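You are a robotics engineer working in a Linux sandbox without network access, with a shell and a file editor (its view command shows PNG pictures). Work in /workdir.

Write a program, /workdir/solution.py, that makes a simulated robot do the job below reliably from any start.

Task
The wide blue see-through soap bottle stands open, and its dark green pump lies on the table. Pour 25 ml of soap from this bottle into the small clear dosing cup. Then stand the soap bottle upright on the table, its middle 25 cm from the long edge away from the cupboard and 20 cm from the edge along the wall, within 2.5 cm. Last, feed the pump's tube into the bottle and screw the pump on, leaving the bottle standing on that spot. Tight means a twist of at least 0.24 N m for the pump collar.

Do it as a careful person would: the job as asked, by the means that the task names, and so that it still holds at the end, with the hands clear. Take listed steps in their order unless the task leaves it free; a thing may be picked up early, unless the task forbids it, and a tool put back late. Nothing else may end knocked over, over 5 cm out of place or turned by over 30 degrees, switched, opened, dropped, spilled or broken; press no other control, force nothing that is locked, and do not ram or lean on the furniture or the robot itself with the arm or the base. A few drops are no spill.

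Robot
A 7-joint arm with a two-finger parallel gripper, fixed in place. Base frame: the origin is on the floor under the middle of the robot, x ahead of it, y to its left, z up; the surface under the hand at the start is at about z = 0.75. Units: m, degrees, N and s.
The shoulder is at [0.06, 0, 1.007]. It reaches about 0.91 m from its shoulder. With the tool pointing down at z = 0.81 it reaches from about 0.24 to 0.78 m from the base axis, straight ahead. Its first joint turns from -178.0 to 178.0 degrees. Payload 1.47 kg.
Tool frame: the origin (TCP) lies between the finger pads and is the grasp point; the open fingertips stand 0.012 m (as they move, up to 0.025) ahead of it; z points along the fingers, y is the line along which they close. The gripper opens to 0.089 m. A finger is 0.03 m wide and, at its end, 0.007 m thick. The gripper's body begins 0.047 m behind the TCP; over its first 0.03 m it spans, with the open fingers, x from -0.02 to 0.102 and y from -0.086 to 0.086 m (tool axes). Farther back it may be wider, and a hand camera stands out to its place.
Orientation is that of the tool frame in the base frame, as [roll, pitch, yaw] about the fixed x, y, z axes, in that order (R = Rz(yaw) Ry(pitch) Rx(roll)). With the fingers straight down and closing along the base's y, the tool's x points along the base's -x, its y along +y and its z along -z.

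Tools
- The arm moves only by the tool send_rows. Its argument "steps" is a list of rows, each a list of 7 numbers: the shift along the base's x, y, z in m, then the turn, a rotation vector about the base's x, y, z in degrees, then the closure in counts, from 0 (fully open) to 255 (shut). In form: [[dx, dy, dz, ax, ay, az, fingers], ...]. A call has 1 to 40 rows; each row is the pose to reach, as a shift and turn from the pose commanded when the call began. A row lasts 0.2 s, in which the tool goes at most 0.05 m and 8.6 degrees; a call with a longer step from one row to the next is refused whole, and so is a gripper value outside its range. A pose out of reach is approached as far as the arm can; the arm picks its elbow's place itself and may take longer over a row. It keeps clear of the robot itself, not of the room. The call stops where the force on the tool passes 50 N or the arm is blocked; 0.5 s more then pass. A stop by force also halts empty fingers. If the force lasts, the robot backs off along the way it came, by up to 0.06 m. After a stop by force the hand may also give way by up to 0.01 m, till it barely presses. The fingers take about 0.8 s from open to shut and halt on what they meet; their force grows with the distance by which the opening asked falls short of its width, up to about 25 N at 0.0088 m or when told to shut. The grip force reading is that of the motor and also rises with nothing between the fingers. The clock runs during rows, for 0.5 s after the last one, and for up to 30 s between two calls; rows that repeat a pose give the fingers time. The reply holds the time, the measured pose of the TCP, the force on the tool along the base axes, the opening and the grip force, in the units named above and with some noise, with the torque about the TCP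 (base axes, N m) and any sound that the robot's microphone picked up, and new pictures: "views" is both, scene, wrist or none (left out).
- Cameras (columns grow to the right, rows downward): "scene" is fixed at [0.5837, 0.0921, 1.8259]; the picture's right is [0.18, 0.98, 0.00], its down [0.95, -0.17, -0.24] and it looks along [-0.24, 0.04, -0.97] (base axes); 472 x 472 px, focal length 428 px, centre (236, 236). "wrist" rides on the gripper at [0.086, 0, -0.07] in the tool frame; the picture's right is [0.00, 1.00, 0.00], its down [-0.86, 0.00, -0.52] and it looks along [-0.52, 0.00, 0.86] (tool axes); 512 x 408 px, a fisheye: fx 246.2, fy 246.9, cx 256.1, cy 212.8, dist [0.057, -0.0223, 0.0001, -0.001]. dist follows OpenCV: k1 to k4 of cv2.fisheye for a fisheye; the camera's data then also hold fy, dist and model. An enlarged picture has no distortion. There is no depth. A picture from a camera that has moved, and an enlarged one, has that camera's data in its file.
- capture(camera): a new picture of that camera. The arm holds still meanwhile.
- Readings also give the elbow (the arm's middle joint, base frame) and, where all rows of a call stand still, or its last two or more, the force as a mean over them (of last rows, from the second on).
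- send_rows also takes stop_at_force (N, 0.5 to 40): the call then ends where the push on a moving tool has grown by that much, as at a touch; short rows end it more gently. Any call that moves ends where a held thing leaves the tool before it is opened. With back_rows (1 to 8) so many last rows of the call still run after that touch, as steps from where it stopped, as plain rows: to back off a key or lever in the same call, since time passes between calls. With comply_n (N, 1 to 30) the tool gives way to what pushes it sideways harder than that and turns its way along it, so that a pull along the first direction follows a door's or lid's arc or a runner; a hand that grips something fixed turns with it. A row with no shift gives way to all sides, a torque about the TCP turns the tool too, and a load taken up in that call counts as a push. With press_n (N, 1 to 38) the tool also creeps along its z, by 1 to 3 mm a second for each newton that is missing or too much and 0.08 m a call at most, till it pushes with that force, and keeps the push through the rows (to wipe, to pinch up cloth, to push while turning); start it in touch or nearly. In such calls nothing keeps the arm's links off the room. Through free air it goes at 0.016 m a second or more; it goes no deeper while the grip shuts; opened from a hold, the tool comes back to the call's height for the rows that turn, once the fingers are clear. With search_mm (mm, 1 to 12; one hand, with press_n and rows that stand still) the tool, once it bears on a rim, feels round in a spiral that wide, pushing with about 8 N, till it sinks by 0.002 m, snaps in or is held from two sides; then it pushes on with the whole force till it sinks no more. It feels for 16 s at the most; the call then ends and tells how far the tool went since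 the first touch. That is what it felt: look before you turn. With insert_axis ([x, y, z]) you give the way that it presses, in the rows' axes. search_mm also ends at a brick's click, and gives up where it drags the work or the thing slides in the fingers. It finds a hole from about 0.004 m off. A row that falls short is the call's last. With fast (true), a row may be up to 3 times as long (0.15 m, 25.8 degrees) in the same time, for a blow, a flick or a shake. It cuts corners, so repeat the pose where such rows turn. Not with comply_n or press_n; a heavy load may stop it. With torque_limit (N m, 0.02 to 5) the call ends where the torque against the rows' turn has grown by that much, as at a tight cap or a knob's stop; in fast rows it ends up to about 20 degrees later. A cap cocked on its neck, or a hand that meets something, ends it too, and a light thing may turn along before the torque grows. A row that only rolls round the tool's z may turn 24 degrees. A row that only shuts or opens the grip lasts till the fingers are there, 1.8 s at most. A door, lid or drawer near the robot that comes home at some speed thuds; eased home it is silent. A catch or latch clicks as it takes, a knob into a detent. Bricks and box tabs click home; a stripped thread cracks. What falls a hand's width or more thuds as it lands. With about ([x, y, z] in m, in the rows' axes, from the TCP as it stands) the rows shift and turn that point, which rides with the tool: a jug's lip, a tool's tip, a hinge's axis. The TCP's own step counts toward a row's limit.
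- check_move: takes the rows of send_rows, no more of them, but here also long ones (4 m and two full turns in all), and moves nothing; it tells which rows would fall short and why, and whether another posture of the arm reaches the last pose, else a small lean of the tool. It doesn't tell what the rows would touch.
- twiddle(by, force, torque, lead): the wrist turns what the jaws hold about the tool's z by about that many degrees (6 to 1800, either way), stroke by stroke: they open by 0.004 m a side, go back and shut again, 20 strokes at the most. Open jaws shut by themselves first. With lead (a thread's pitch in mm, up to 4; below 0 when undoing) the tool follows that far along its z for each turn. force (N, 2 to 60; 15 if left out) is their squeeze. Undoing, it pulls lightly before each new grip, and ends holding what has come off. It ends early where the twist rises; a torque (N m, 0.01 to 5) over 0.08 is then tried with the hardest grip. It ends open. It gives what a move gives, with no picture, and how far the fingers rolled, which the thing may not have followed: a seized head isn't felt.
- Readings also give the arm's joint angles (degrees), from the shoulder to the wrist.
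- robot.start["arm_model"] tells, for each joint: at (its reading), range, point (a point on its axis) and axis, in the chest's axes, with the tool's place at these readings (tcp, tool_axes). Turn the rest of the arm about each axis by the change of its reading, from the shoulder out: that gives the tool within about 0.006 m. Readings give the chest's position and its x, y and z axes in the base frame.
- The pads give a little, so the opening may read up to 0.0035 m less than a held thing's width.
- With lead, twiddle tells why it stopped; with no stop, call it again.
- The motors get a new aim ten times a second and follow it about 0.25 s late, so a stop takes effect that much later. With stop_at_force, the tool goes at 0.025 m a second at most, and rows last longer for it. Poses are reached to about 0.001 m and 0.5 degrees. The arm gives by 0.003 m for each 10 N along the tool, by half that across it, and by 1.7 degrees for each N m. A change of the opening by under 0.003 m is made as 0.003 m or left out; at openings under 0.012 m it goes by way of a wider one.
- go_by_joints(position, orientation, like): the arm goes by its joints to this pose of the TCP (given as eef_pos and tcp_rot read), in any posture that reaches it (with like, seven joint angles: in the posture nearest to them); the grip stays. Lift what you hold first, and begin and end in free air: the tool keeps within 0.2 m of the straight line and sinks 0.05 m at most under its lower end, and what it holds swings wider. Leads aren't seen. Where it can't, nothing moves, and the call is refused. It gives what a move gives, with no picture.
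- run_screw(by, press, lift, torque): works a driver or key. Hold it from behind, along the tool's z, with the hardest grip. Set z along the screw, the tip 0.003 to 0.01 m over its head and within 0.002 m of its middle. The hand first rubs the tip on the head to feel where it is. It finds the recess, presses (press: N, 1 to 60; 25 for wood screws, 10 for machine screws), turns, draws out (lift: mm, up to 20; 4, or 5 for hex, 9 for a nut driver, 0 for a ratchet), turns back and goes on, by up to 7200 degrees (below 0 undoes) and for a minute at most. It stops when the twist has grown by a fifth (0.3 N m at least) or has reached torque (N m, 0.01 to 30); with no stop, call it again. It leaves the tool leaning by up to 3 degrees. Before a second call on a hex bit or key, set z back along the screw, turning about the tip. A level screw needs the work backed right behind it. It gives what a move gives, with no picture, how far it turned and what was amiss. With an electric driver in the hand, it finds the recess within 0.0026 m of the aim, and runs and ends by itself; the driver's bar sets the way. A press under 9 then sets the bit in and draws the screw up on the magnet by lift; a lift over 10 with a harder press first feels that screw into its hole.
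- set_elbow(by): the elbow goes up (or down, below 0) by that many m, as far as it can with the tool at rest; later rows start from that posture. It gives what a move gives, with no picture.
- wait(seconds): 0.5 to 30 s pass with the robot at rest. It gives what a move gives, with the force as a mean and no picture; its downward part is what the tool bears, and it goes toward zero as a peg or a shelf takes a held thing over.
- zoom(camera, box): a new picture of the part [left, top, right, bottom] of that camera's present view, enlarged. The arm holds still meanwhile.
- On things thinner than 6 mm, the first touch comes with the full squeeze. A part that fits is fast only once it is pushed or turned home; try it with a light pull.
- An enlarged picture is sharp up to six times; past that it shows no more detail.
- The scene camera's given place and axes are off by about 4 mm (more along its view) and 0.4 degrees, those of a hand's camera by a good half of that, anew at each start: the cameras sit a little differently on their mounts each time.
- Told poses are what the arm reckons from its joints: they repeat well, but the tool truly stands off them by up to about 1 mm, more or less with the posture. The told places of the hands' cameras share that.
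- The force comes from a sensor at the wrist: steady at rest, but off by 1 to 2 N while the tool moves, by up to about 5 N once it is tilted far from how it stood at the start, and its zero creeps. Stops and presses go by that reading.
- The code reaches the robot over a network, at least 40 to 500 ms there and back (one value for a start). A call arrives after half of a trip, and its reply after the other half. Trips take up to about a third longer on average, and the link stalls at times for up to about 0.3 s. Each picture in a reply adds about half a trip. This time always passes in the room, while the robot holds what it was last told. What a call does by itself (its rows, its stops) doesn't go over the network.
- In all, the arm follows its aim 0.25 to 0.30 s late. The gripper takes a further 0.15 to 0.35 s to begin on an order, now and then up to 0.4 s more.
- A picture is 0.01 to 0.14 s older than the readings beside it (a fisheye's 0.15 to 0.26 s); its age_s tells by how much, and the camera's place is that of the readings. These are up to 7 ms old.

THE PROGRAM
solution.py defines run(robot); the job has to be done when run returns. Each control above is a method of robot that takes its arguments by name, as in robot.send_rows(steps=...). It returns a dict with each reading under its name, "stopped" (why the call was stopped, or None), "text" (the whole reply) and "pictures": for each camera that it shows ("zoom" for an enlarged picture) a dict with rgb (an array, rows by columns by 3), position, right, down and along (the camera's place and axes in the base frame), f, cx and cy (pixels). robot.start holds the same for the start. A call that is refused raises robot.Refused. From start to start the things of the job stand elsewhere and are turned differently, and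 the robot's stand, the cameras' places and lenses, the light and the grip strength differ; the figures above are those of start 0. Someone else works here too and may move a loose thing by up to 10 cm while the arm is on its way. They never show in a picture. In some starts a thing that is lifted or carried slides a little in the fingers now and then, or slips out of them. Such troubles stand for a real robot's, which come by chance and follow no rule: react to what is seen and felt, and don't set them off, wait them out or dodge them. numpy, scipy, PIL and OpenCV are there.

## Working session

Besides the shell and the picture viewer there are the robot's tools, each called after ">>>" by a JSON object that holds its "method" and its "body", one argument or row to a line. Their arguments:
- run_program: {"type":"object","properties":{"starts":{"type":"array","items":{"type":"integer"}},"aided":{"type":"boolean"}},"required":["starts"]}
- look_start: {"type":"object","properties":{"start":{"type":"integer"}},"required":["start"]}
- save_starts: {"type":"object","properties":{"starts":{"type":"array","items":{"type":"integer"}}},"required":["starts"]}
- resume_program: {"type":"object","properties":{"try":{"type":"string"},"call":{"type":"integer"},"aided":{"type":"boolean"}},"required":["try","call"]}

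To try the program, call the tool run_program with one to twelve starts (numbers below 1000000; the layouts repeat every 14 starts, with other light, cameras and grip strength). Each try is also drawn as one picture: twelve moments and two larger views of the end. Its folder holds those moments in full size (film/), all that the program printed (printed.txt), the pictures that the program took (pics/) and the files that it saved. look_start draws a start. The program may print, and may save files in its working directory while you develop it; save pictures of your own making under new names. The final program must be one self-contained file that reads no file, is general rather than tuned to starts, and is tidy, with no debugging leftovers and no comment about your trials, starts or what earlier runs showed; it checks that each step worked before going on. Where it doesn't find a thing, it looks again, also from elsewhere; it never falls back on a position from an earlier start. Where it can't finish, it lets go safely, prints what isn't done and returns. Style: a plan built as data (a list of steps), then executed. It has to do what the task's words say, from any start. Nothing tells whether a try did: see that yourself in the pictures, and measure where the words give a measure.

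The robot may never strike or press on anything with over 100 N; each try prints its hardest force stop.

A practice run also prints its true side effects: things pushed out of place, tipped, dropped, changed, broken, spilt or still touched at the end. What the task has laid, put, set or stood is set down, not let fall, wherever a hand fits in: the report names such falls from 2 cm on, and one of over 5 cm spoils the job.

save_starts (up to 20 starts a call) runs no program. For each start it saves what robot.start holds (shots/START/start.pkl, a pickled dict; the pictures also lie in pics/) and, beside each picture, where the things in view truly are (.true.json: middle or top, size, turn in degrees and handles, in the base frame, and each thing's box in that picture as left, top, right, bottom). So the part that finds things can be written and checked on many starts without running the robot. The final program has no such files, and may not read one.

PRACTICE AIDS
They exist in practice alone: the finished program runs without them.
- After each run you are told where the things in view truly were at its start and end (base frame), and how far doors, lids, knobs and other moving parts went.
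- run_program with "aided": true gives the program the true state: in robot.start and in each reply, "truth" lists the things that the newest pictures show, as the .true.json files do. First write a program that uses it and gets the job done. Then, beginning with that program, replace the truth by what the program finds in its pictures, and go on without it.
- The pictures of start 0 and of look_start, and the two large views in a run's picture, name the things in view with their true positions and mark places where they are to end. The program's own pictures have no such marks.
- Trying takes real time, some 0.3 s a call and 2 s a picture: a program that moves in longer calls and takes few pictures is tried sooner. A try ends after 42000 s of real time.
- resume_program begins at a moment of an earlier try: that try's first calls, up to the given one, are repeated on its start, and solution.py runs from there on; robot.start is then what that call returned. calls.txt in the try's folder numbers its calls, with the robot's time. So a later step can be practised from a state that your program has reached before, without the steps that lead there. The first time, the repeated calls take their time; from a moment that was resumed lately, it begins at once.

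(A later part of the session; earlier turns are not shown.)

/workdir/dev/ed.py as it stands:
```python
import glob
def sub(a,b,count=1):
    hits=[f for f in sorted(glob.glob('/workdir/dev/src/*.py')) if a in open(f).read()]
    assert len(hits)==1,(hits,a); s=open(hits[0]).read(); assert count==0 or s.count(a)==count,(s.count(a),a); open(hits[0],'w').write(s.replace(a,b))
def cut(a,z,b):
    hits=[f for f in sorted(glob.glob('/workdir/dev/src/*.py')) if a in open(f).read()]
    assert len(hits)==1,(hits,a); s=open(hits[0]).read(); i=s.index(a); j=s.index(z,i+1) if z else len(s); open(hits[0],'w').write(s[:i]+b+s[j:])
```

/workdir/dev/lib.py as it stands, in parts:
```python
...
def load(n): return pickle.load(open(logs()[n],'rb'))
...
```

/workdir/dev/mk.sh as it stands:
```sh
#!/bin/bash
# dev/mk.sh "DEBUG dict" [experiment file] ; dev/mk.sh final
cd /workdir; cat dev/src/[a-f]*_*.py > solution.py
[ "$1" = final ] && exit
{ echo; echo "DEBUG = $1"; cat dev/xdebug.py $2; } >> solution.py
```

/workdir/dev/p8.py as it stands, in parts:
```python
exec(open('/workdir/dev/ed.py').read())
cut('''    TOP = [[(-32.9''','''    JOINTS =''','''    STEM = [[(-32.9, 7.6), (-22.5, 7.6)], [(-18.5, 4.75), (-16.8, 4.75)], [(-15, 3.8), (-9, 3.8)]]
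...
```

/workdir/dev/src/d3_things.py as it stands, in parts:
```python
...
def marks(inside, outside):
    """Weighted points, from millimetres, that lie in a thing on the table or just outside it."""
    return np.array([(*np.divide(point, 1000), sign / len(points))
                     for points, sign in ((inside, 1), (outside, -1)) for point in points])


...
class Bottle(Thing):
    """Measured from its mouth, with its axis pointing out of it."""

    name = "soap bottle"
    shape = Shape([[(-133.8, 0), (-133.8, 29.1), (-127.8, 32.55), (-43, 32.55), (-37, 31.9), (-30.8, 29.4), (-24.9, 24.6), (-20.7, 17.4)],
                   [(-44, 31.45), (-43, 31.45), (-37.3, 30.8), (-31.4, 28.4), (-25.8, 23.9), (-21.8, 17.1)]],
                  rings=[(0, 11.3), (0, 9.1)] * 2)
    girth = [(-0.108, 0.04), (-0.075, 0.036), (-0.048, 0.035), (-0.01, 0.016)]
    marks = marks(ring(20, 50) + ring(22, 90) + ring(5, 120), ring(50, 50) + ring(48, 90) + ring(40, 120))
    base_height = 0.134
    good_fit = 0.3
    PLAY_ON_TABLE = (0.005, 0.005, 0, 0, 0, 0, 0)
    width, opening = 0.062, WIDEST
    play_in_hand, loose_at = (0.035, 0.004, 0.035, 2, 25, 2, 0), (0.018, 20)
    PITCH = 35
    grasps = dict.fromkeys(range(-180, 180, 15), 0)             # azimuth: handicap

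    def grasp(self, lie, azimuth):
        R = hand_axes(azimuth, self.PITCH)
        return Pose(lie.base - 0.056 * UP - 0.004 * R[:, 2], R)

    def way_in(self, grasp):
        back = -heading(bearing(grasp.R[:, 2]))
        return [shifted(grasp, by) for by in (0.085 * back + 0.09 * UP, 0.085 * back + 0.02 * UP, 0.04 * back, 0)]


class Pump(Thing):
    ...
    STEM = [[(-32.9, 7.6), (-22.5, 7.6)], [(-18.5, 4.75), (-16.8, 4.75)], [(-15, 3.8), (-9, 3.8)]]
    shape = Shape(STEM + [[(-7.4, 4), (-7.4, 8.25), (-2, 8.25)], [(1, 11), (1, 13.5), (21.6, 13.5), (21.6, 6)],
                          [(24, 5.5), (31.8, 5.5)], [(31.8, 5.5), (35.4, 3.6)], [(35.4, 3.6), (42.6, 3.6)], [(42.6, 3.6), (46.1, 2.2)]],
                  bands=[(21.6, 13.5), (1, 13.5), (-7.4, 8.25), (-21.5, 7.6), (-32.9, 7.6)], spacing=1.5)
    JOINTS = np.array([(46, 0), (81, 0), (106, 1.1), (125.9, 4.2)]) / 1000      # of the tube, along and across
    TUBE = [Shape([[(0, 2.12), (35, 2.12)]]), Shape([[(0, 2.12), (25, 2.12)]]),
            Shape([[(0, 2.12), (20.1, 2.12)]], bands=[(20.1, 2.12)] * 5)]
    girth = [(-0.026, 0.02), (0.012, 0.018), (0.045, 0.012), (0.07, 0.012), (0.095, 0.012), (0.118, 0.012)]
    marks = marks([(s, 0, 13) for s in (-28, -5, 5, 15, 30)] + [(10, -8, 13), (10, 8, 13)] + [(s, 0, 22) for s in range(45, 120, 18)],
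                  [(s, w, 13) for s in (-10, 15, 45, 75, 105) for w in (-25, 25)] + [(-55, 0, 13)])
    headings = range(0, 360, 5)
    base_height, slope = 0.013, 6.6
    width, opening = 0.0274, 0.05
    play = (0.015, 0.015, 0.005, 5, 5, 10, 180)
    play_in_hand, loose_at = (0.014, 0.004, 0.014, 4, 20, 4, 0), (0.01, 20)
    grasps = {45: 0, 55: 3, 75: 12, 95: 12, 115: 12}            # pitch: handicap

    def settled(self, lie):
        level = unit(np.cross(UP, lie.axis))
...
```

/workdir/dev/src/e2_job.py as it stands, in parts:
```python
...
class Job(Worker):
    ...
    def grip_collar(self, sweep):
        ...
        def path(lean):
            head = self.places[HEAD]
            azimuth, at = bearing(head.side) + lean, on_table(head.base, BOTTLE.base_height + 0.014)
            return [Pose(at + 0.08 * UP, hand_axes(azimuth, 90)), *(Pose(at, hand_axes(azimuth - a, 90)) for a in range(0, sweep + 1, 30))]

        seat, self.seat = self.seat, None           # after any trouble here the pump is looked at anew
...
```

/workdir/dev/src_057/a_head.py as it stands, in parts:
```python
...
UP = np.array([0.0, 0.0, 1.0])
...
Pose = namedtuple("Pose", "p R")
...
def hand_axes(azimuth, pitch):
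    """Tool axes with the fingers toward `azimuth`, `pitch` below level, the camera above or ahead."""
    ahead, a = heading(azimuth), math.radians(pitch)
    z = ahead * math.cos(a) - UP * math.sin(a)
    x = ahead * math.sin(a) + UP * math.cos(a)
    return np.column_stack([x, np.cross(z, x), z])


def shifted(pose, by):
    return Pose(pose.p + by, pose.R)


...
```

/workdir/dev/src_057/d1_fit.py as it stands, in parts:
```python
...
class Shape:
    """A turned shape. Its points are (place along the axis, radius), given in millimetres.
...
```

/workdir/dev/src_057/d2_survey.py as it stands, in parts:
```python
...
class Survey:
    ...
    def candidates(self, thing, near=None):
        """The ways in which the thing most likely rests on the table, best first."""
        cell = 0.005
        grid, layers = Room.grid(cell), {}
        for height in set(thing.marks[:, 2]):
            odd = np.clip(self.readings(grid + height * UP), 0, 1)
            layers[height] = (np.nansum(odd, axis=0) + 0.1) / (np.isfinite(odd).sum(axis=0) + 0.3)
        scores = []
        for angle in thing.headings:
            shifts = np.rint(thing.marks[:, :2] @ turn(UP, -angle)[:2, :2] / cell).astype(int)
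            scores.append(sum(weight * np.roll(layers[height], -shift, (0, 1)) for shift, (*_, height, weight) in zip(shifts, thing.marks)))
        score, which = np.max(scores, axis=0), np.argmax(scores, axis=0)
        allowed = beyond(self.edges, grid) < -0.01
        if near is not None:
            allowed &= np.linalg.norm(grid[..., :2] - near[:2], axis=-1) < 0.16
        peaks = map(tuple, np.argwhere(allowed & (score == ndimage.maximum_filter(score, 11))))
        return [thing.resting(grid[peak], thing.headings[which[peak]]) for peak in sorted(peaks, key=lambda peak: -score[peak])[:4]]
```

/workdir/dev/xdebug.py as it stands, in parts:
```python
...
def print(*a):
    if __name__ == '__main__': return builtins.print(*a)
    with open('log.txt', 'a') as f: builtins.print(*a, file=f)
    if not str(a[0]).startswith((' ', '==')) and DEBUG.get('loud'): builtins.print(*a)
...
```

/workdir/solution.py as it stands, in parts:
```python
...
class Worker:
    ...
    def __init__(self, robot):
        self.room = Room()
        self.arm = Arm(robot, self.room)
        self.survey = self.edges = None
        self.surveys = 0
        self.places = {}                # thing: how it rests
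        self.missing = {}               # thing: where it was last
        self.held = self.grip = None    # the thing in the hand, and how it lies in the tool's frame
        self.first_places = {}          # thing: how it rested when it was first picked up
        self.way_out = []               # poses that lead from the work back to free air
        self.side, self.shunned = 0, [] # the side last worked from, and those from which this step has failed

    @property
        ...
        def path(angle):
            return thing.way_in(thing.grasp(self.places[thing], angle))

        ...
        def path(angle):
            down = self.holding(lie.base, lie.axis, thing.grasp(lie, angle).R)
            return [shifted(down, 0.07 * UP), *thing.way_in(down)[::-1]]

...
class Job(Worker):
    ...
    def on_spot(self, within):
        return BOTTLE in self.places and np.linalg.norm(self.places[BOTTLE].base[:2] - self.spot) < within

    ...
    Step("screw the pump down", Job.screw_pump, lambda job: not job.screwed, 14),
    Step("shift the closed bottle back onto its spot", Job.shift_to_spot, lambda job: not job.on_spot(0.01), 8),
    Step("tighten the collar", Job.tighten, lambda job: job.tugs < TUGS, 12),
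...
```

>>> {"method": "run_program", "body": {
  "starts": [42,43,44,45,46,47],
  "aided": true
}}

```text
start 42: the program ran to its end; ended at 346 s after 189 calls; force stops 0; side effects: dosing cup tipped; spilled 24 ml or g; dosing cup was pushed out of place; dosing cup is still touched; something was spilt; picture: runs/058_start42/film.png
truly, at the start (base frame, m): soap pump bottle middle [0.389, 0.142, 0.817], turned 77.0 degrees; dosing cup middle [0.328, -0.102, 0.774], turned 143.0 degrees; table top top [0.7, 0.025, 0.75], turned 0.0 degrees; jar lid middle [0.59, -0.15, 0.779], turned 0.0 degrees; bottle cap middle [0.6, -0.28, 0.831], turned -85.0 degrees; travel jar middle [0.59, -0.15, 0.766], turned 0.0 degrees; medium travel bottle middle [0.6, -0.28, 0.793], turned -85.0 degrees; bottle cap middle [0.69, -0.285, 0.831], turned -95.0 degrees; sponge middle [0.72, -0.15, 0.766]; medium travel bottle middle [0.69, -0.285, 0.793], turned -95.0 degrees
truly, at the end (base frame, m): soap pump bottle middle [0.388, 0.143, 0.817], turned 45.0 degrees; dosing cup middle [0.381, -0.102, 0.909], turned 155.0 degrees; table top top [0.7, 0.025, 0.75], turned 0.0 degrees; jar lid middle [0.59, -0.15, 0.779], turned 0.0 degrees; travel jar middle [0.59, -0.15, 0.766], turned 0.0 degrees; sponge middle [0.72, -0.15, 0.766]; soap pump middle [0.656, 0.201, 0.76], slid to -0.0 (shut 0.0, open 0.011)
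truly, parts that move: white spray button slides from 0 (shut) to 5 (open) mm: -0 at the start, -0 to -0 on the way, -0 at the end; blue spray button slides from 0 (shut) to 5 (open) mm: -0 at the start, -0 to -0 on the way, -0 at the end; pump swivel turns from 0 (shut) to 360 (open) degrees: -0 at the start, -0 to -0 on the way, -0 at the end; soap pump slides from 0 (shut) to 11 (open) mm: -0 at the start, -0 to -0 on the way, -0 at the end; kitchen scale tare button slides from 0 (shut) to 2 (open) mm: -0 at the start, -0 to -0 on the way, -0 at the end

start 43: the program ran to its end; ended at 302 s after 190 calls; force stops 0; side effects: dosing cup tipped; spilled 24 ml or g; dosing cup was pushed out of place; dosing cup is still touched; something was spilt; picture: runs/058_start43/film.png
truly, at the start (base frame, m): soap pump bottle middle [0.567, -0.013, 0.817], turned 37.0 degrees; dosing cup middle [0.381, 0.006, 0.774], turned 122.0 degrees; table top top [0.7, -0.075, 0.75], turned 0.0 degrees; jar lid middle [0.59, -0.25, 0.779], turned 0.0 degrees; bottle cap middle [0.6, -0.38, 0.831], turned -85.0 degrees
truly, at the end (base frame, m): soap pump bottle middle [0.566, -0.012, 0.817], turned 15.0 degrees; dosing cup middle [0.418, -0.009, 0.911], turned -115.0 degrees; soap pump middle [0.656, 0.101, 0.76], slid to -0.0 (shut 0.0, open 0.011); pump swivel middle [0.653, 0.122, 0.763], turned to -0.0 degrees (shut 0.0, open 360.0); pump collar middle [0.654, 0.189, 0.771], turned 0.0 degrees; jar lid middle [0.59, -0.25, 0.779], turned 0.0 degrees; travel jar middle [0.59, -0.25, 0.766], turned 0.0 degrees; white spray button middle [0.699, 0.25, 0.859], slid to -0.0 (shut 0.0, open 0.005); spray hood middle [0.699, 0.25, 0.856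], turned -25.0 degrees; spray top middle [0.699, 0.25, 0.803], turned -25.0 degrees; slim spray bottle middle [0.699, 0.25, 0.795], turned -25.0 degrees; blue spray button middle [0.761, 0.24, 0.874], slid to -0.0 (shut 0.0, open 0.005); sponge middle [0.72, -0.25, 0.766]; spray top middle [0.761, 0.24, 0.811], turned 20.0 degrees; tall spray bottle middle [0.761, 0.24, 0.803], turned 20.0 degrees; bottle cap middle [0.6, -0.38, 0.831], turned -85.0 degrees
truly, parts that move: white spray button slides from 0 (shut) to 5 (open) mm: -0 at the start, -0 to -0 on the way, -0 at the end; soap pump slides from 0 (shut) to 11 (open) mm: -0 at the start, -0 to -0 on the way, -0 at the end; pump swivel turns from 0 (shut) to 360 (open) degrees: -0 at the start, -0 to -0 on the way, -0 at the end; blue spray button slides from 0 (shut) to 5 (open) mm: -0 at the start, -0 to -0 on the way, -0 at the end

start 44: the program ran to its end; ended at 229 s after 144 calls; force stops 0; side effects: dosing cup tipped; spilled 24 ml or g; dosing cup was pushed out of place; dosing cup is still touched; something was spilt; picture: runs/058_start44/film.png
truly, at the start (base frame, m): soap pump bottle middle [0.521, 0.189, 0.817], turned -136.0 degrees; dosing cup middle [0.529, 0.003, 0.774], turned 134.0 degrees; table top top [0.75, 0.025, 0.75], turned 0.0 degrees
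truly, at the end (base frame, m): dosing cup middle [0.512, -0.01, 0.909], turned 158.0 degrees; table top top [0.75, 0.025, 0.75], turned 0.0 degrees; jar lid middle [0.64, -0.15, 0.779], turned 0.0 degrees; travel jar middle [0.64, -0.15, 0.766], turned 0.0 degrees; soap pump middle [0.706, 0.201, 0.76], slid to -0.0 (shut 0.0, open 0.011); bottle cap middle [0.65, -0.28, 0.831], turned -85.0 degrees; sponge middle [0.77, -0.15, 0.766]; medium travel bottle middle [0.65, -0.28, 0.793], turned -85.0 degrees; pump collar middle [0.704, 0.289, 0.771], turned 0.0 degrees; bottle cap middle [0.74, -0.285, 0.831], turned -95.0 degrees; medium travel bottle middle [0.74, -0.285, 0.793], turned -95.0 degrees; funnel middle [0.845, -0.27, 0.787], turned 110.0 degrees
truly, parts that move: white spray button slides from 0 (shut) to 5 (open) mm: -0 at the start, -0 to -0 on the way, -0 at the end; blue spray button slides from 0 (shut) to 5 (open) mm: -0 at the start, -0 to -0 on the way, -0 at the end; soap pump slides from 0 (shut) to 11 (open) mm: -0 at the start, -0 to -0 on the way, -0 at the end; pump swivel turns from 0 (shut) to 360 (open) degrees: -0 at the start, -0 to -0 on the way, -0 at the end

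start 45: the program ran to its end; ended at 307 s after 163 calls; force stops 0; side effects: dosing cup tipped; spilled 24 ml or g; dosing cup was pushed out of place; dosing cup is still touched; something was spilt; picture: runs/058_start45/film.png
truly, at the start (base frame, m): soap pump bottle middle [0.397, 0.227, 0.817], turned -99.0 degrees; dosing cup middle [0.481, 0.243, 0.774], turned -113.0 degrees; table top top [0.75, -0.025, 0.75], turned 0.0 degrees
truly, at the end (base frame, m): soap pump bottle middle [0.396, 0.228, 0.817], turned -99.0 degrees; dosing cup middle [0.481, 0.228, 0.908], turned -146.0 degrees; table top top [0.75, -0.025, 0.75], turned 0.0 degrees; pump collar middle [0.704, 0.239, 0.771], turned 0.0 degrees; pump swivel middle [0.703, 0.172, 0.763], turned to -0.0 degrees (shut 0.0, open 360.0); soap pump middle [0.706, 0.151, 0.76], slid to -0.0 (shut 0.0, open 0.011); white spray button middle [0.854, 0.446, 0.859], slid to -0.0 (shut 0.0, open 0.005); spray hood middle [0.854, 0.446, 0.856], turned -25.0 degrees; spray top middle [0.854, 0.446, 0.803], turned -25.0 degrees; slim spray bottle middle [0.854, 0.446, 0.795], turned -25.0 degrees
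truly, parts that move: white spray button slides from 0 (shut) to 5 (open) mm: -0 at the start, -0 to -0 on the way, -0 at the end; blue spray button slides from 0 (shut) to 5 (open) mm: -0 at the start, -0 to -0 on the way, -0 at the end; soap pump slides from 0 (shut) to 11 (open) mm: -0 at the start, -0 to -0 on the way, -0 at the end; pump swivel turns from 0 (shut) to 360 (open) degrees: -0 at the start, -0 to -0 on the way, -0 at the end

start 46: the program ran to its end; ended at 247 s after 162 calls; force stops 0; side effects: dosing cup tipped; spilled 24 ml or g; dosing cup was pushed out of place; dosing cup is still touched; something was spilt; picture: runs/058_start46/film.png
truly, at the start (base frame, m): soap pump bottle middle [0.541, 0.112, 0.817], turned -10.0 degrees; dosing cup middle [0.416, -0.035, 0.774], turned -1.0 degrees; table top top [0.7, -0.075, 0.75], turned 0.0 degrees; jar lid middle [0.59, -0.25, 0.779], turned 0.0 degrees; travel jar middle [0.59, -0.25, 0.766], turned 0.0 degrees
truly, at the end (base frame, m): soap pump bottle middle [0.541, 0.113, 0.817], turned -39.0 degrees; dosing cup middle [0.441, -0.02, 0.907], turned 0.0 degrees; table top top [0.7, -0.075, 0.75], turned 0.0 degrees; jar lid middle [0.59, -0.25, 0.779], turned 0.0 degrees; soap pump middle [0.656, 0.101, 0.76], slid to -0.0 (shut 0.0, open 0.011); travel jar middle [0.59, -0.25, 0.766], turned 0.0 degrees; pump swivel middle [0.653, 0.122, 0.763], turned to -0.0 degrees (shut 0.0, open 360.0); pump collar middle [0.654, 0.189, 0.771], turned 0.0 degrees; sponge middle [0.72, -0.25, 0.766]; white spray button middle [0.699, 0.281, 0.859], slid to -0.0 (shut 0.0, open 0.005); spray hood middle [0.699, 0.281, 0.856], turned -25.0 degrees; spray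 top middle [0.699, 0.281, 0.803], turned -25.0 degrees; slim spray bottle middle [0.699, 0.281, 0.795], turned -25.0 degrees; blue spray button middle [0.761, 0.271, 0.874], slid to -0.0 (shut 0.0, open 0.005); spray top middle [0.761, 0.271, 0.811], turned 20.0 degrees
truly, parts that move: soap pump slides from 0 (shut) to 11 (open) mm: -0 at the start, -0 to -0 on the way, -0 at the end; pump swivel turns from 0 (shut) to 360 (open) degrees: -0 at the start, -0 to -0 on the way, -0 at the end; white spray button slides from 0 (shut) to 5 (open) mm: -0 at the start, -0 to -0 on the way, -0 at the end; blue spray button slides from 0 (shut) to 5 (open) mm: -0 at the start, -0 to -0 on the way, -0 at the end

start 47: the program ran to its end; ended at 230 s after 150 calls; force stops 0; side effects: dosing cup tipped; spilled 24 ml or g; dosing cup was pushed out of place; dosing cup is still touched; something was spilt; picture: runs/058_start47/film.png
truly, at the start (base frame, m): soap pump bottle middle [0.665, 0.468, 0.817], turned -41.0 degrees; dosing cup middle [0.467, -0.096, 0.774], turned 68.0 degrees; table top top [0.7, -0.025, 0.75], turned 0.0 degrees
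truly, at the end (base frame, m): soap pump bottle middle [0.665, 0.469, 0.817], turned -59.0 degrees; dosing cup middle [0.477, -0.082, 0.909], turned -90.0 degrees; table top top [0.7, -0.025, 0.75], turned 0.0 degrees; jar lid middle [0.59, -0.2, 0.779], turned 0.0 degrees; bottle cap middle [0.6, -0.33, 0.831], turned -85.0 degrees; medium travel bottle middle [0.6, -0.33, 0.793], turned -85.0 degrees; sponge middle [0.72, -0.2, 0.766]; bottle cap middle [0.69, -0.335, 0.831], turned -95.0 degrees; soap pump middle [0.656, 0.151, 0.76], slid to -0.0 (shut 0.0, open 0.011); medium travel bottle middle [0.69, -0.335, 0.793], turned -95.0 degrees; pump swivel middle [0.653, 0.172, 0.763], turned to -0.0 degrees (shut 0.0, open 360.0); pump collar middle [0.654, 0.239, 0.771], turned 0.0 degrees; funnel middle [0.795, -0.32, 0.787], turned 110.0 degrees
truly, parts that move: white spray button slides from 0 (shut) to 5 (open) mm: -0 at the start, -0 to -0 on the way, -0 at the end; blue spray button slides from 0 (shut) to 5 (open) mm: -0 at the start, -0 to -0 on the way, -0 at the end; soap pump slides from 0 (shut) to 11 (open) mm: -0 at the start, -0 to -0 on the way, -0 at the end; pump swivel turns from 0 (shut) to 360 (open) degrees: -0 at the start, -0 to -0 on the way, -0 at the end; kitchen scale tare button slides from 0 (shut) to 2 (open) mm: -0 at the start, -0 to -0 on the way, -0 at the end
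```

```bash
cd /workdir; for d in runs/058_start*; do echo "--- $d"; grep -v '^ \|^==' $d/log.txt | cut -c1-120 | tr '\n' ';'; echo; grep '  dose' $d/log.txt | awk '{printf "%s@%s ", $2, $6} END {print ""}' | sed 's/\(0.0@[0-9.]* \)\{2,\}/.. /' | cut -c1-600; done
```

```text
--- runs/058_start42
seen 68 24.8;seen 90 25.3;seen 50 25.3;
.. 4.8@92.2 5.1@92.2 7.3@92.6 8.6@93.1 9.3@93.5 11.1@94.0 15.0@94.4 17.6@94.8 19.2@95.3 22.4@95.7 24.9@66.1 24.8@0.0 25.3@0.0 25.3@0.0 
--- runs/058_start43
pick up the bottle: a move did not arrive: stopped in row 8: the held thing left the tool; the commanded pose is now the;the soap bottle slipped out of the fingers;seen 68 25.1;seen 90 24.1;seen 50 24.6;
.. 2.5@91.8 2.5@91.8 4.8@92.4 5.7@93.0 8.2@93.0 11.2@93.8 12.6@94.2 15.6@94.8 18.3@94.8 20.2@95.4 24.4@70.1 25.1@0.0 24.1@0.0 24.6@0.0 
--- runs/058_start44
seen 68 24.8;seen 90 24.8;seen 50 24.9;
.. 6.0@85.8 7.7@85.8 9.4@86.6 12.2@86.9 14.1@87.5 17.4@87.9 20.1@88.3 24.9@69.3 24.8@0.0 24.8@0.0 24.9@0.0 
--- runs/058_start45
seen 68 25.7;seen 90 24.6;seen 50 25.0;
.. 6.2@91.2 7.3@91.2 10.1@91.6 12.6@92.2 15.7@92.8 16.3@93.1 20.7@93.8 24.3@70.5 25.7@0.0 24.6@0.0 25.0@0.0 
--- runs/058_start46
seen 68 25.4;seen 90 25.6;seen 50 25.4;
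.. 6.1@91.9 7.1@91.9 8.6@92.4 10.7@92.9 13.3@93.3 16.1@93.8 18.7@94.1 20.7@94.7 24.9@69.8 25.4@0.0 25.6@0.0 25.4@0.0 
--- runs/058_start47
seen 68 24.9;seen 90 25.1;seen 50 25.0;
.. 2.5@85.2 2.5@85.2 3.7@85.7 5.2@86.1 6.7@86.5 8.9@86.9 10.7@87.3 13.5@87.8 16.3@88.2 19.1@88.7 24.9@68.6 24.9@0.0 25.1@0.0 25.0@0.0 
```

```bash
cd /workdir; grep -v '  dose' runs/058_start43/log.txt | cut -c1-220 | head -30; grep -n -i "left the tool\|thud" runs/058_start43/calls.txt | cut -c1-400 | head; ls runs/058_start43 runs/058_start43/pics | head -40
```

```text
== look over the table t 0.0
== find the dosing cup t 41.3
== check the hand's camera t 46.9
   camera [ 3.5181  1.2822 -7.041 ]
== measure out the bottle's spot t 60.4
   spot err [4.5445 9.8587]
== find the soap bottle t 67.0
== pick up the bottle t 71.5
   send_rows{} t 89.2 p [0.5659, -0.0139, 0.9009] rot [-179.7, -54.7, 74.7] F [-0.3, 0.5, -0.5] T [0.01, -0.04, -0.02] w 0.0524 0.2 stopped in row 8: the held thing left the tool; the commanded pose is now the measured o
pick up the bottle: a move did not arrive: stopped in row 8: the held thing left the tool; the commanded pose is now the measured one
the soap bottle slipped out of the fingers
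== find the soap bottle t 92.7
== pick up the bottle t 99.9
== pour the dose into the cup t 120.1
   send_rows{'stop_at_force': 3.5} t 240.7 p [0.565, -0.0081, 0.8345] rot [-179.1, -50.6, -60.9] F [0.7, -2.1, -1.2] T [0.23, 0.11, 0.06] w 0.0612 22.1 stopped in row 8: the force on the tool changed by as much as was as
seen 68 25.1
seen 90 24.1
seen 50 24.6
   cup gripped t 267.8 p [0.381, 0.007, 0.7915] rot [-180.0, -55.1, 105.0] F [-0.4, 0.61, 0.67] T [-0.12, -0.04, -0.01] w 0.0452 10.3 
runs/058_start43:
calls.txt
film
film.png
log.txt
pics
printed.txt
solution.py
tipped.png

runs/058_start43/pics:
000_scene.json
000_scene.png
000_wrist.json
000_wrist.png
006_wrist.json
006_wrist.png
007_scene.json
007_scene.png
009_wrist.json
009_wrist.png
016_wrist.json
016_wrist.png
017_scene.json
017_scene.png
021_wrist.json
021_wrist.png
025_wrist.json
025_wrist.png
028_wrist.json
028_wrist.png
030_wrist.json
030_wrist.png
032_wrist.json
032_wrist.png
035_wrist.json
035_wrist.png
039_zoom.json
039_zoom.png
041_zoom.json
```

```bash
cd /workdir; grep -H "spot err" runs/0[45]*/log.txt | sed 's/runs\///; s/\/log.txt://' | tr -d '[]' | awk '{split($1,a,"start"); v[a[2]]=sprintf("%.0f,%.0f",$4,$5)} END {for (k in v) printf "%s:%s  ", k, v[k]; print ""}'; python3 - <<'EOF'
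import json,glob
for f in sorted(glob.glob('/workdir/shots/0/pics/*scene*.true.json')+glob.glob('/workdir/start0/pics/*scene*.true.json'))[:1]:
    d=json.load(open(f)); d=d if isinstance(d,list) else d.get('things',d)
    for t in d:
        if 'table' in t['name']: print(t)
EOF
```

```text
6:2,6  7:6,5  8:4,5  10:6,6  11:6,5  12:5,6  13:7,5  28:5,2  29:4,7  30:3,-5  31:4,9  32:6,7  33:5,7  34:2,7  35:5,8  36:5,6  37:5,7  38:6,7  39:6,5  40:4,6  41:6,8  42:5,4  43:5,10  44:3,3  45:4,8  46:3,6  47:6,5  
{'name': 'table top', 'top': [0.7, 0.025, 0.75], 'size': [0.89, 1.21], 'yaw': 0.0}
```

```bash
cd /workdir; for d in runs/057_start*; do awk '/^== see how/{f=1;next} /^==/{f=0} f&&/fit pump/{print}' $d/log.txt | sed 's/.* s \([0-9.]*\) moved.*err \(\[[^]]*\]\).*/\1\2/' | tr -s ' ' | tr '\n' ' '; echo; done
```

```text
0.80[-1.9 2.7 -3.1] 0.80[-1.2 1. -2.3] 0.77[-1.6 1.7 -4.8] 
0.69[-0. 4.4 -3.8] 0.83[-0.1 1. -2.9] 0.76[ 0.8 -0. -1.6] 
0.73[ 0.3 2.1 -2.6] 0.83[-0.2 1.7 -2.1] 0.78[ 1. 0.6 -2.1] 
0.82[-1.4 2. -2.3] 0.86[-0.2 0.4 -2.4] 0.74[ 0.9 -0.8 -1.5] 
0.74[-0.4 -0.3 -4.7] 0.78[-2.2 3.7 -4.3] 0.69[-2. 2.7 -3.8] 
0.78[ 0.9 1.3 -3.4] 0.82[ 0.9 0.9 -3. ] 0.79[ 0.1 2.1 -3.2] 
0.69[-1.5 3.6 -4.9] 0.87[-1.5 1.4 -3.3] 0.76[-1.5 1.1 -3.3] 
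0.79[ 0.1 1.9 -2.6] 0.83[-0.3 1.6 -2.8] 0.78[ 0.3 1.1 -1.5] 
```

```bash
cd /workdir; cat > /tmp/e.py <<'EOF'
exec(open('/workdir/dev/ed.py').read())
sub("lambda job: not job.on_spot(0.01), 8)","lambda job: not job.on_spot(0.008), 8)")
sub("""        self.side, self.shunned = 0, [] # the side last worked from, and those from which this step has failed
""","""        self.side = 0                   # the side last worked from
        self.shunned = []               # the sides from which the present step has failed
""")
EOF
python3 /tmp/e.py; dev/mk.sh final; python3 - <<'EOF'
import ast,re,collections
s=open('/workdir/solution.py').read(); t=ast.parse(s)
defs=set(); uses=collections.Counter()
for n in ast.walk(t):
    if isinstance(n,(ast.FunctionDef,ast.ClassDef)): defs.add(n.name)
    if isinstance(n,ast.Name): (defs.add(n.id) if isinstance(n.ctx,ast.Store) else uses.update([n.id]))
    if isinstance(n,ast.Attribute): (defs.add(n.attr) if isinstance(n.ctx,ast.Store) else uses.update([n.attr]))
    if isinstance(n,ast.alias): defs.add((n.asname or n.name))
    if isinstance(n,ast.arg): defs.add(n.arg)
print('unused',sorted(d for d in defs if not uses[d]))
print('long',[(i+1,len(l)) for i,l in enumerate(s.split('\n')) if len(l)>135])
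print(len(s.split('\n')), re.findall(r'(?i)\b(?:trial|truth|debug|start \d|todo|open\()\w*',s))
import builtins
print('undefined',sorted(u for u in {n.id for n in ast.walk(t) if isinstance(n,ast.Name)} if u not in defs and not hasattr(builtins,u)))
EOF
python3 -c "import sys; sys.path.insert(0,'/workdir'); import solution; print(len(solution.PLAN))"
```

```text
unused ['_', 'run']
long [(621, 140), (698, 138), (726, 136), (1233, 139)]
1374 []
undefined ['trouble']
17
```

```bash
cd /workdir; cat > /tmp/e.py <<'EOF'
exec(open('/workdir/dev/ed.py').read())
sub("""            scores.append(sum(weight * np.roll(layers[height], -shift, (0, 1)) for shift, (*_, height, weight) in zip(shifts, thing.marks)))
""","""            scores.append(sum(weight * np.roll(layers[height], -shift, (0, 1))
                              for shift, (*_, height, weight) in zip(shifts, thing.marks)))
""")
sub("""    shape = Shape([[(-133.8, 0), (-133.8, 29.1), (-127.8, 32.55), (-43, 32.55), (-37, 31.9), (-30.8, 29.4), (-24.9, 24.6), (-20.7, 17.4)],
""","""    shape = Shape([[(-133.8, 0), (-133.8, 29.1), (-127.8, 32.55), (-43, 32.55),
                    (-37, 31.9), (-30.8, 29.4), (-24.9, 24.6), (-20.7, 17.4)],
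""")
sub("""    marks = marks([(s, 0, 13) for s in (-28, -5, 5, 15, 30)] + [(10, -8, 13), (10, 8, 13)] + [(s, 0, 22) for s in range(45, 120, 18)],
""","""    marks = marks([(s, 0, 13) for s in (-28, -5, 5, 15, 30)] + [(10, -8, 13), (10, 8, 13)]
                  + [(s, 0, 22) for s in range(45, 120, 18)],
""")
sub("""            return [Pose(at + 0.08 * UP, hand_axes(azimuth, 90)), *(Pose(at, hand_axes(azimuth - a, 90)) for a in range(0, sweep + 1, 30))]
""","""            turning = [Pose(at, hand_axes(azimuth - a, 90)) for a in range(0, sweep + 1, 30)]
            return [shifted(turning[0], 0.08 * UP), *turning]
""")
EOF
python3 /tmp/e.py; dev/mk.sh final; python3 -c "import sys; sys.path.insert(0,'/workdir'); import solution; print(len(solution.PLAN))"
```

```text
17
```

>>> {"method": "run_program", "body": {
  "starts": [100]
}}

```text
start 100: the program ran to its end; ended at 531 s after 289 calls; force stops 0; side effects: none; picture: runs/059_start100/film.png
truly, at the start (base frame, m): soap pump bottle middle [0.521, 0.189, 0.817], turned -136.0 degrees; dosing cup middle [0.529, 0.003, 0.774], turned 134.0 degrees; table top top [0.75, 0.025, 0.75], turned 0.0 degrees; jar lid middle [0.64, -0.15, 0.779], turned 0.0 degrees; bottle cap middle [0.65, -0.28, 0.831], turned -85.0 degrees
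truly, at the end (base frame, m): soap pump bottle middle [0.529, 0.451, 0.817], turned 49.0 degrees; dosing cup middle [0.529, 0.003, 0.774], turned 134.0 degrees; soap pump middle [0.533, 0.452, 0.913], slid to -0.0 (shut 0.0, open 0.011); pump swivel middle [0.529, 0.451, 0.893], turned to 0.0 degrees (shut 0.0, open 360.0); pump collar middle [0.529, 0.451, 0.825], turned 4.0 degrees; white spray button middle [0.623, 0.496, 0.859], slid to -0.0 (shut 0.0, open 0.005); blue spray button middle [0.685, 0.486, 0.874], slid to -0.0 (shut 0.0, open 0.005); spray hood middle [0.623, 0.496, 0.856], turned -25.0 degrees; spray top middle [0.623, 0.496, 0.803], turned -25.0 degrees; spray top middle [0.685, 0.486, 0.811], turned 20.0 degrees; slim spray bottle middle [0.623, 0.496, 0.795], turned -25.0 degrees; tall spray bottle middle [0.685, 0.486, 0.803], turned 20.0 degrees
truly, parts that move: white spray button slides from 0 (shut) to 5 (open) mm: -0 at the start, -0 to -0 on the way, -0 at the end; blue spray button slides from 0 (shut) to 5 (open) mm: -0 at the start, -0 to -0 on the way, -0 at the end; soap pump slides from 0 (shut) to 11 (open) mm: -0 at the start, -0 to -0 on the way, -0 at the end; pump swivel turns from 0 (shut) to 360 (open) degrees: -0 at the start, -0 to -0 on the way, 0 at the end
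pick up the pump: a move did not arrive: stopped in row 6: the held thing left the tool; the commanded pose is now the measured one
the pump slipped out of the fingers
Done, with 26.8 ml in the cup.
```

View /workdir/runs/059_start100/film.png

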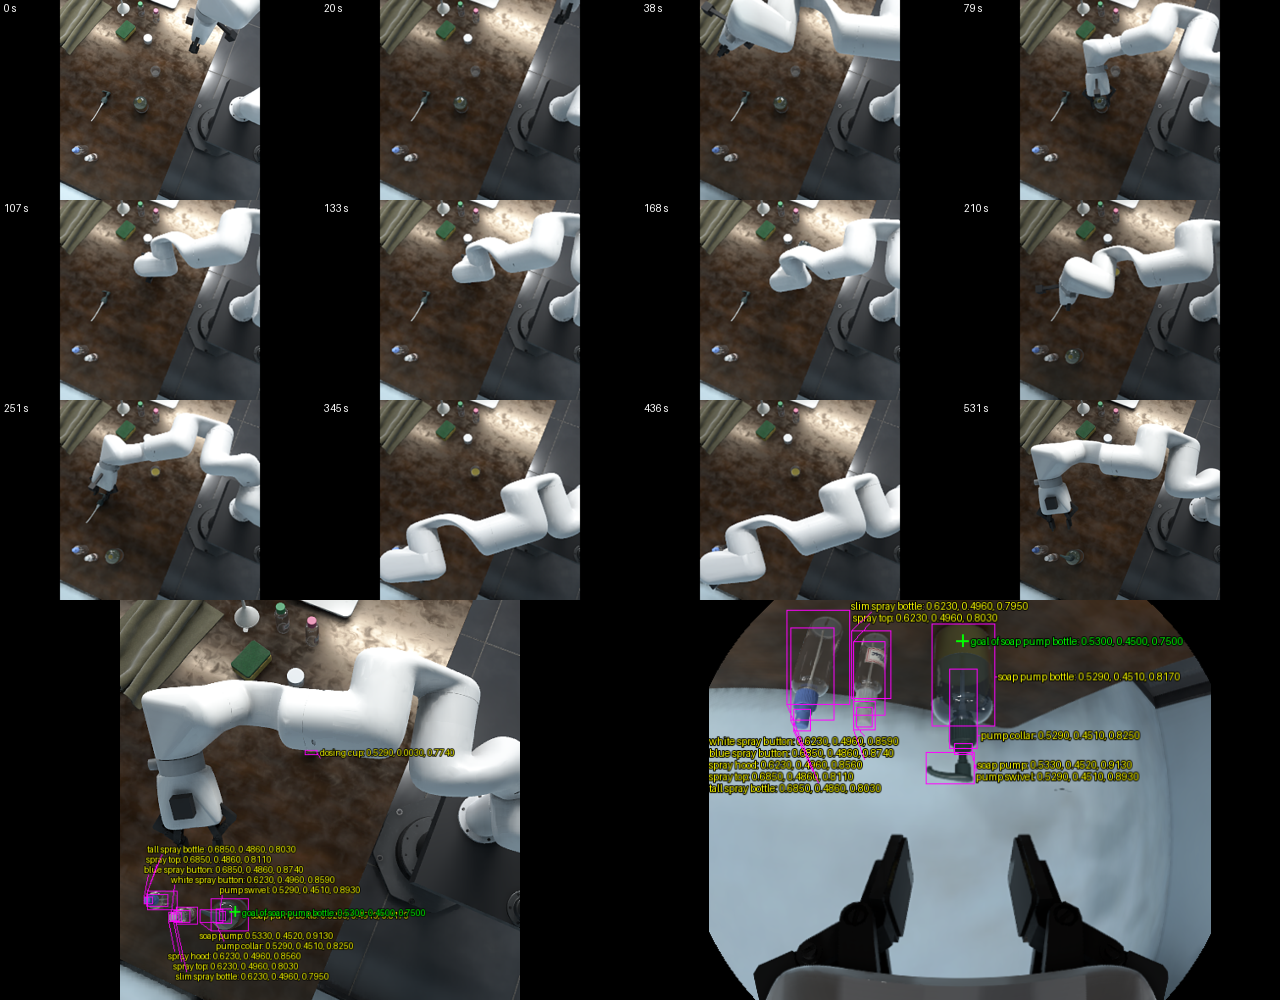

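```bash
cd /workdir; cat runs/059_start100/printed.txt; ls runs/059_start100/pics | grep -c png; sed -n 1,3p runs/059_start100/calls.txt | cut -c1-200
```

```text
pick up the pump: a move did not arrive: stopped in row 6: the held thing left the tool; the commanded pose is now the measured one
the pump slipped out of the fingers
Done, with 26.8 ml in the cup.
91
1 2.7 s go_by_joints
2 5.4 s go_by_joints
3 8.2 s go_by_joints
```

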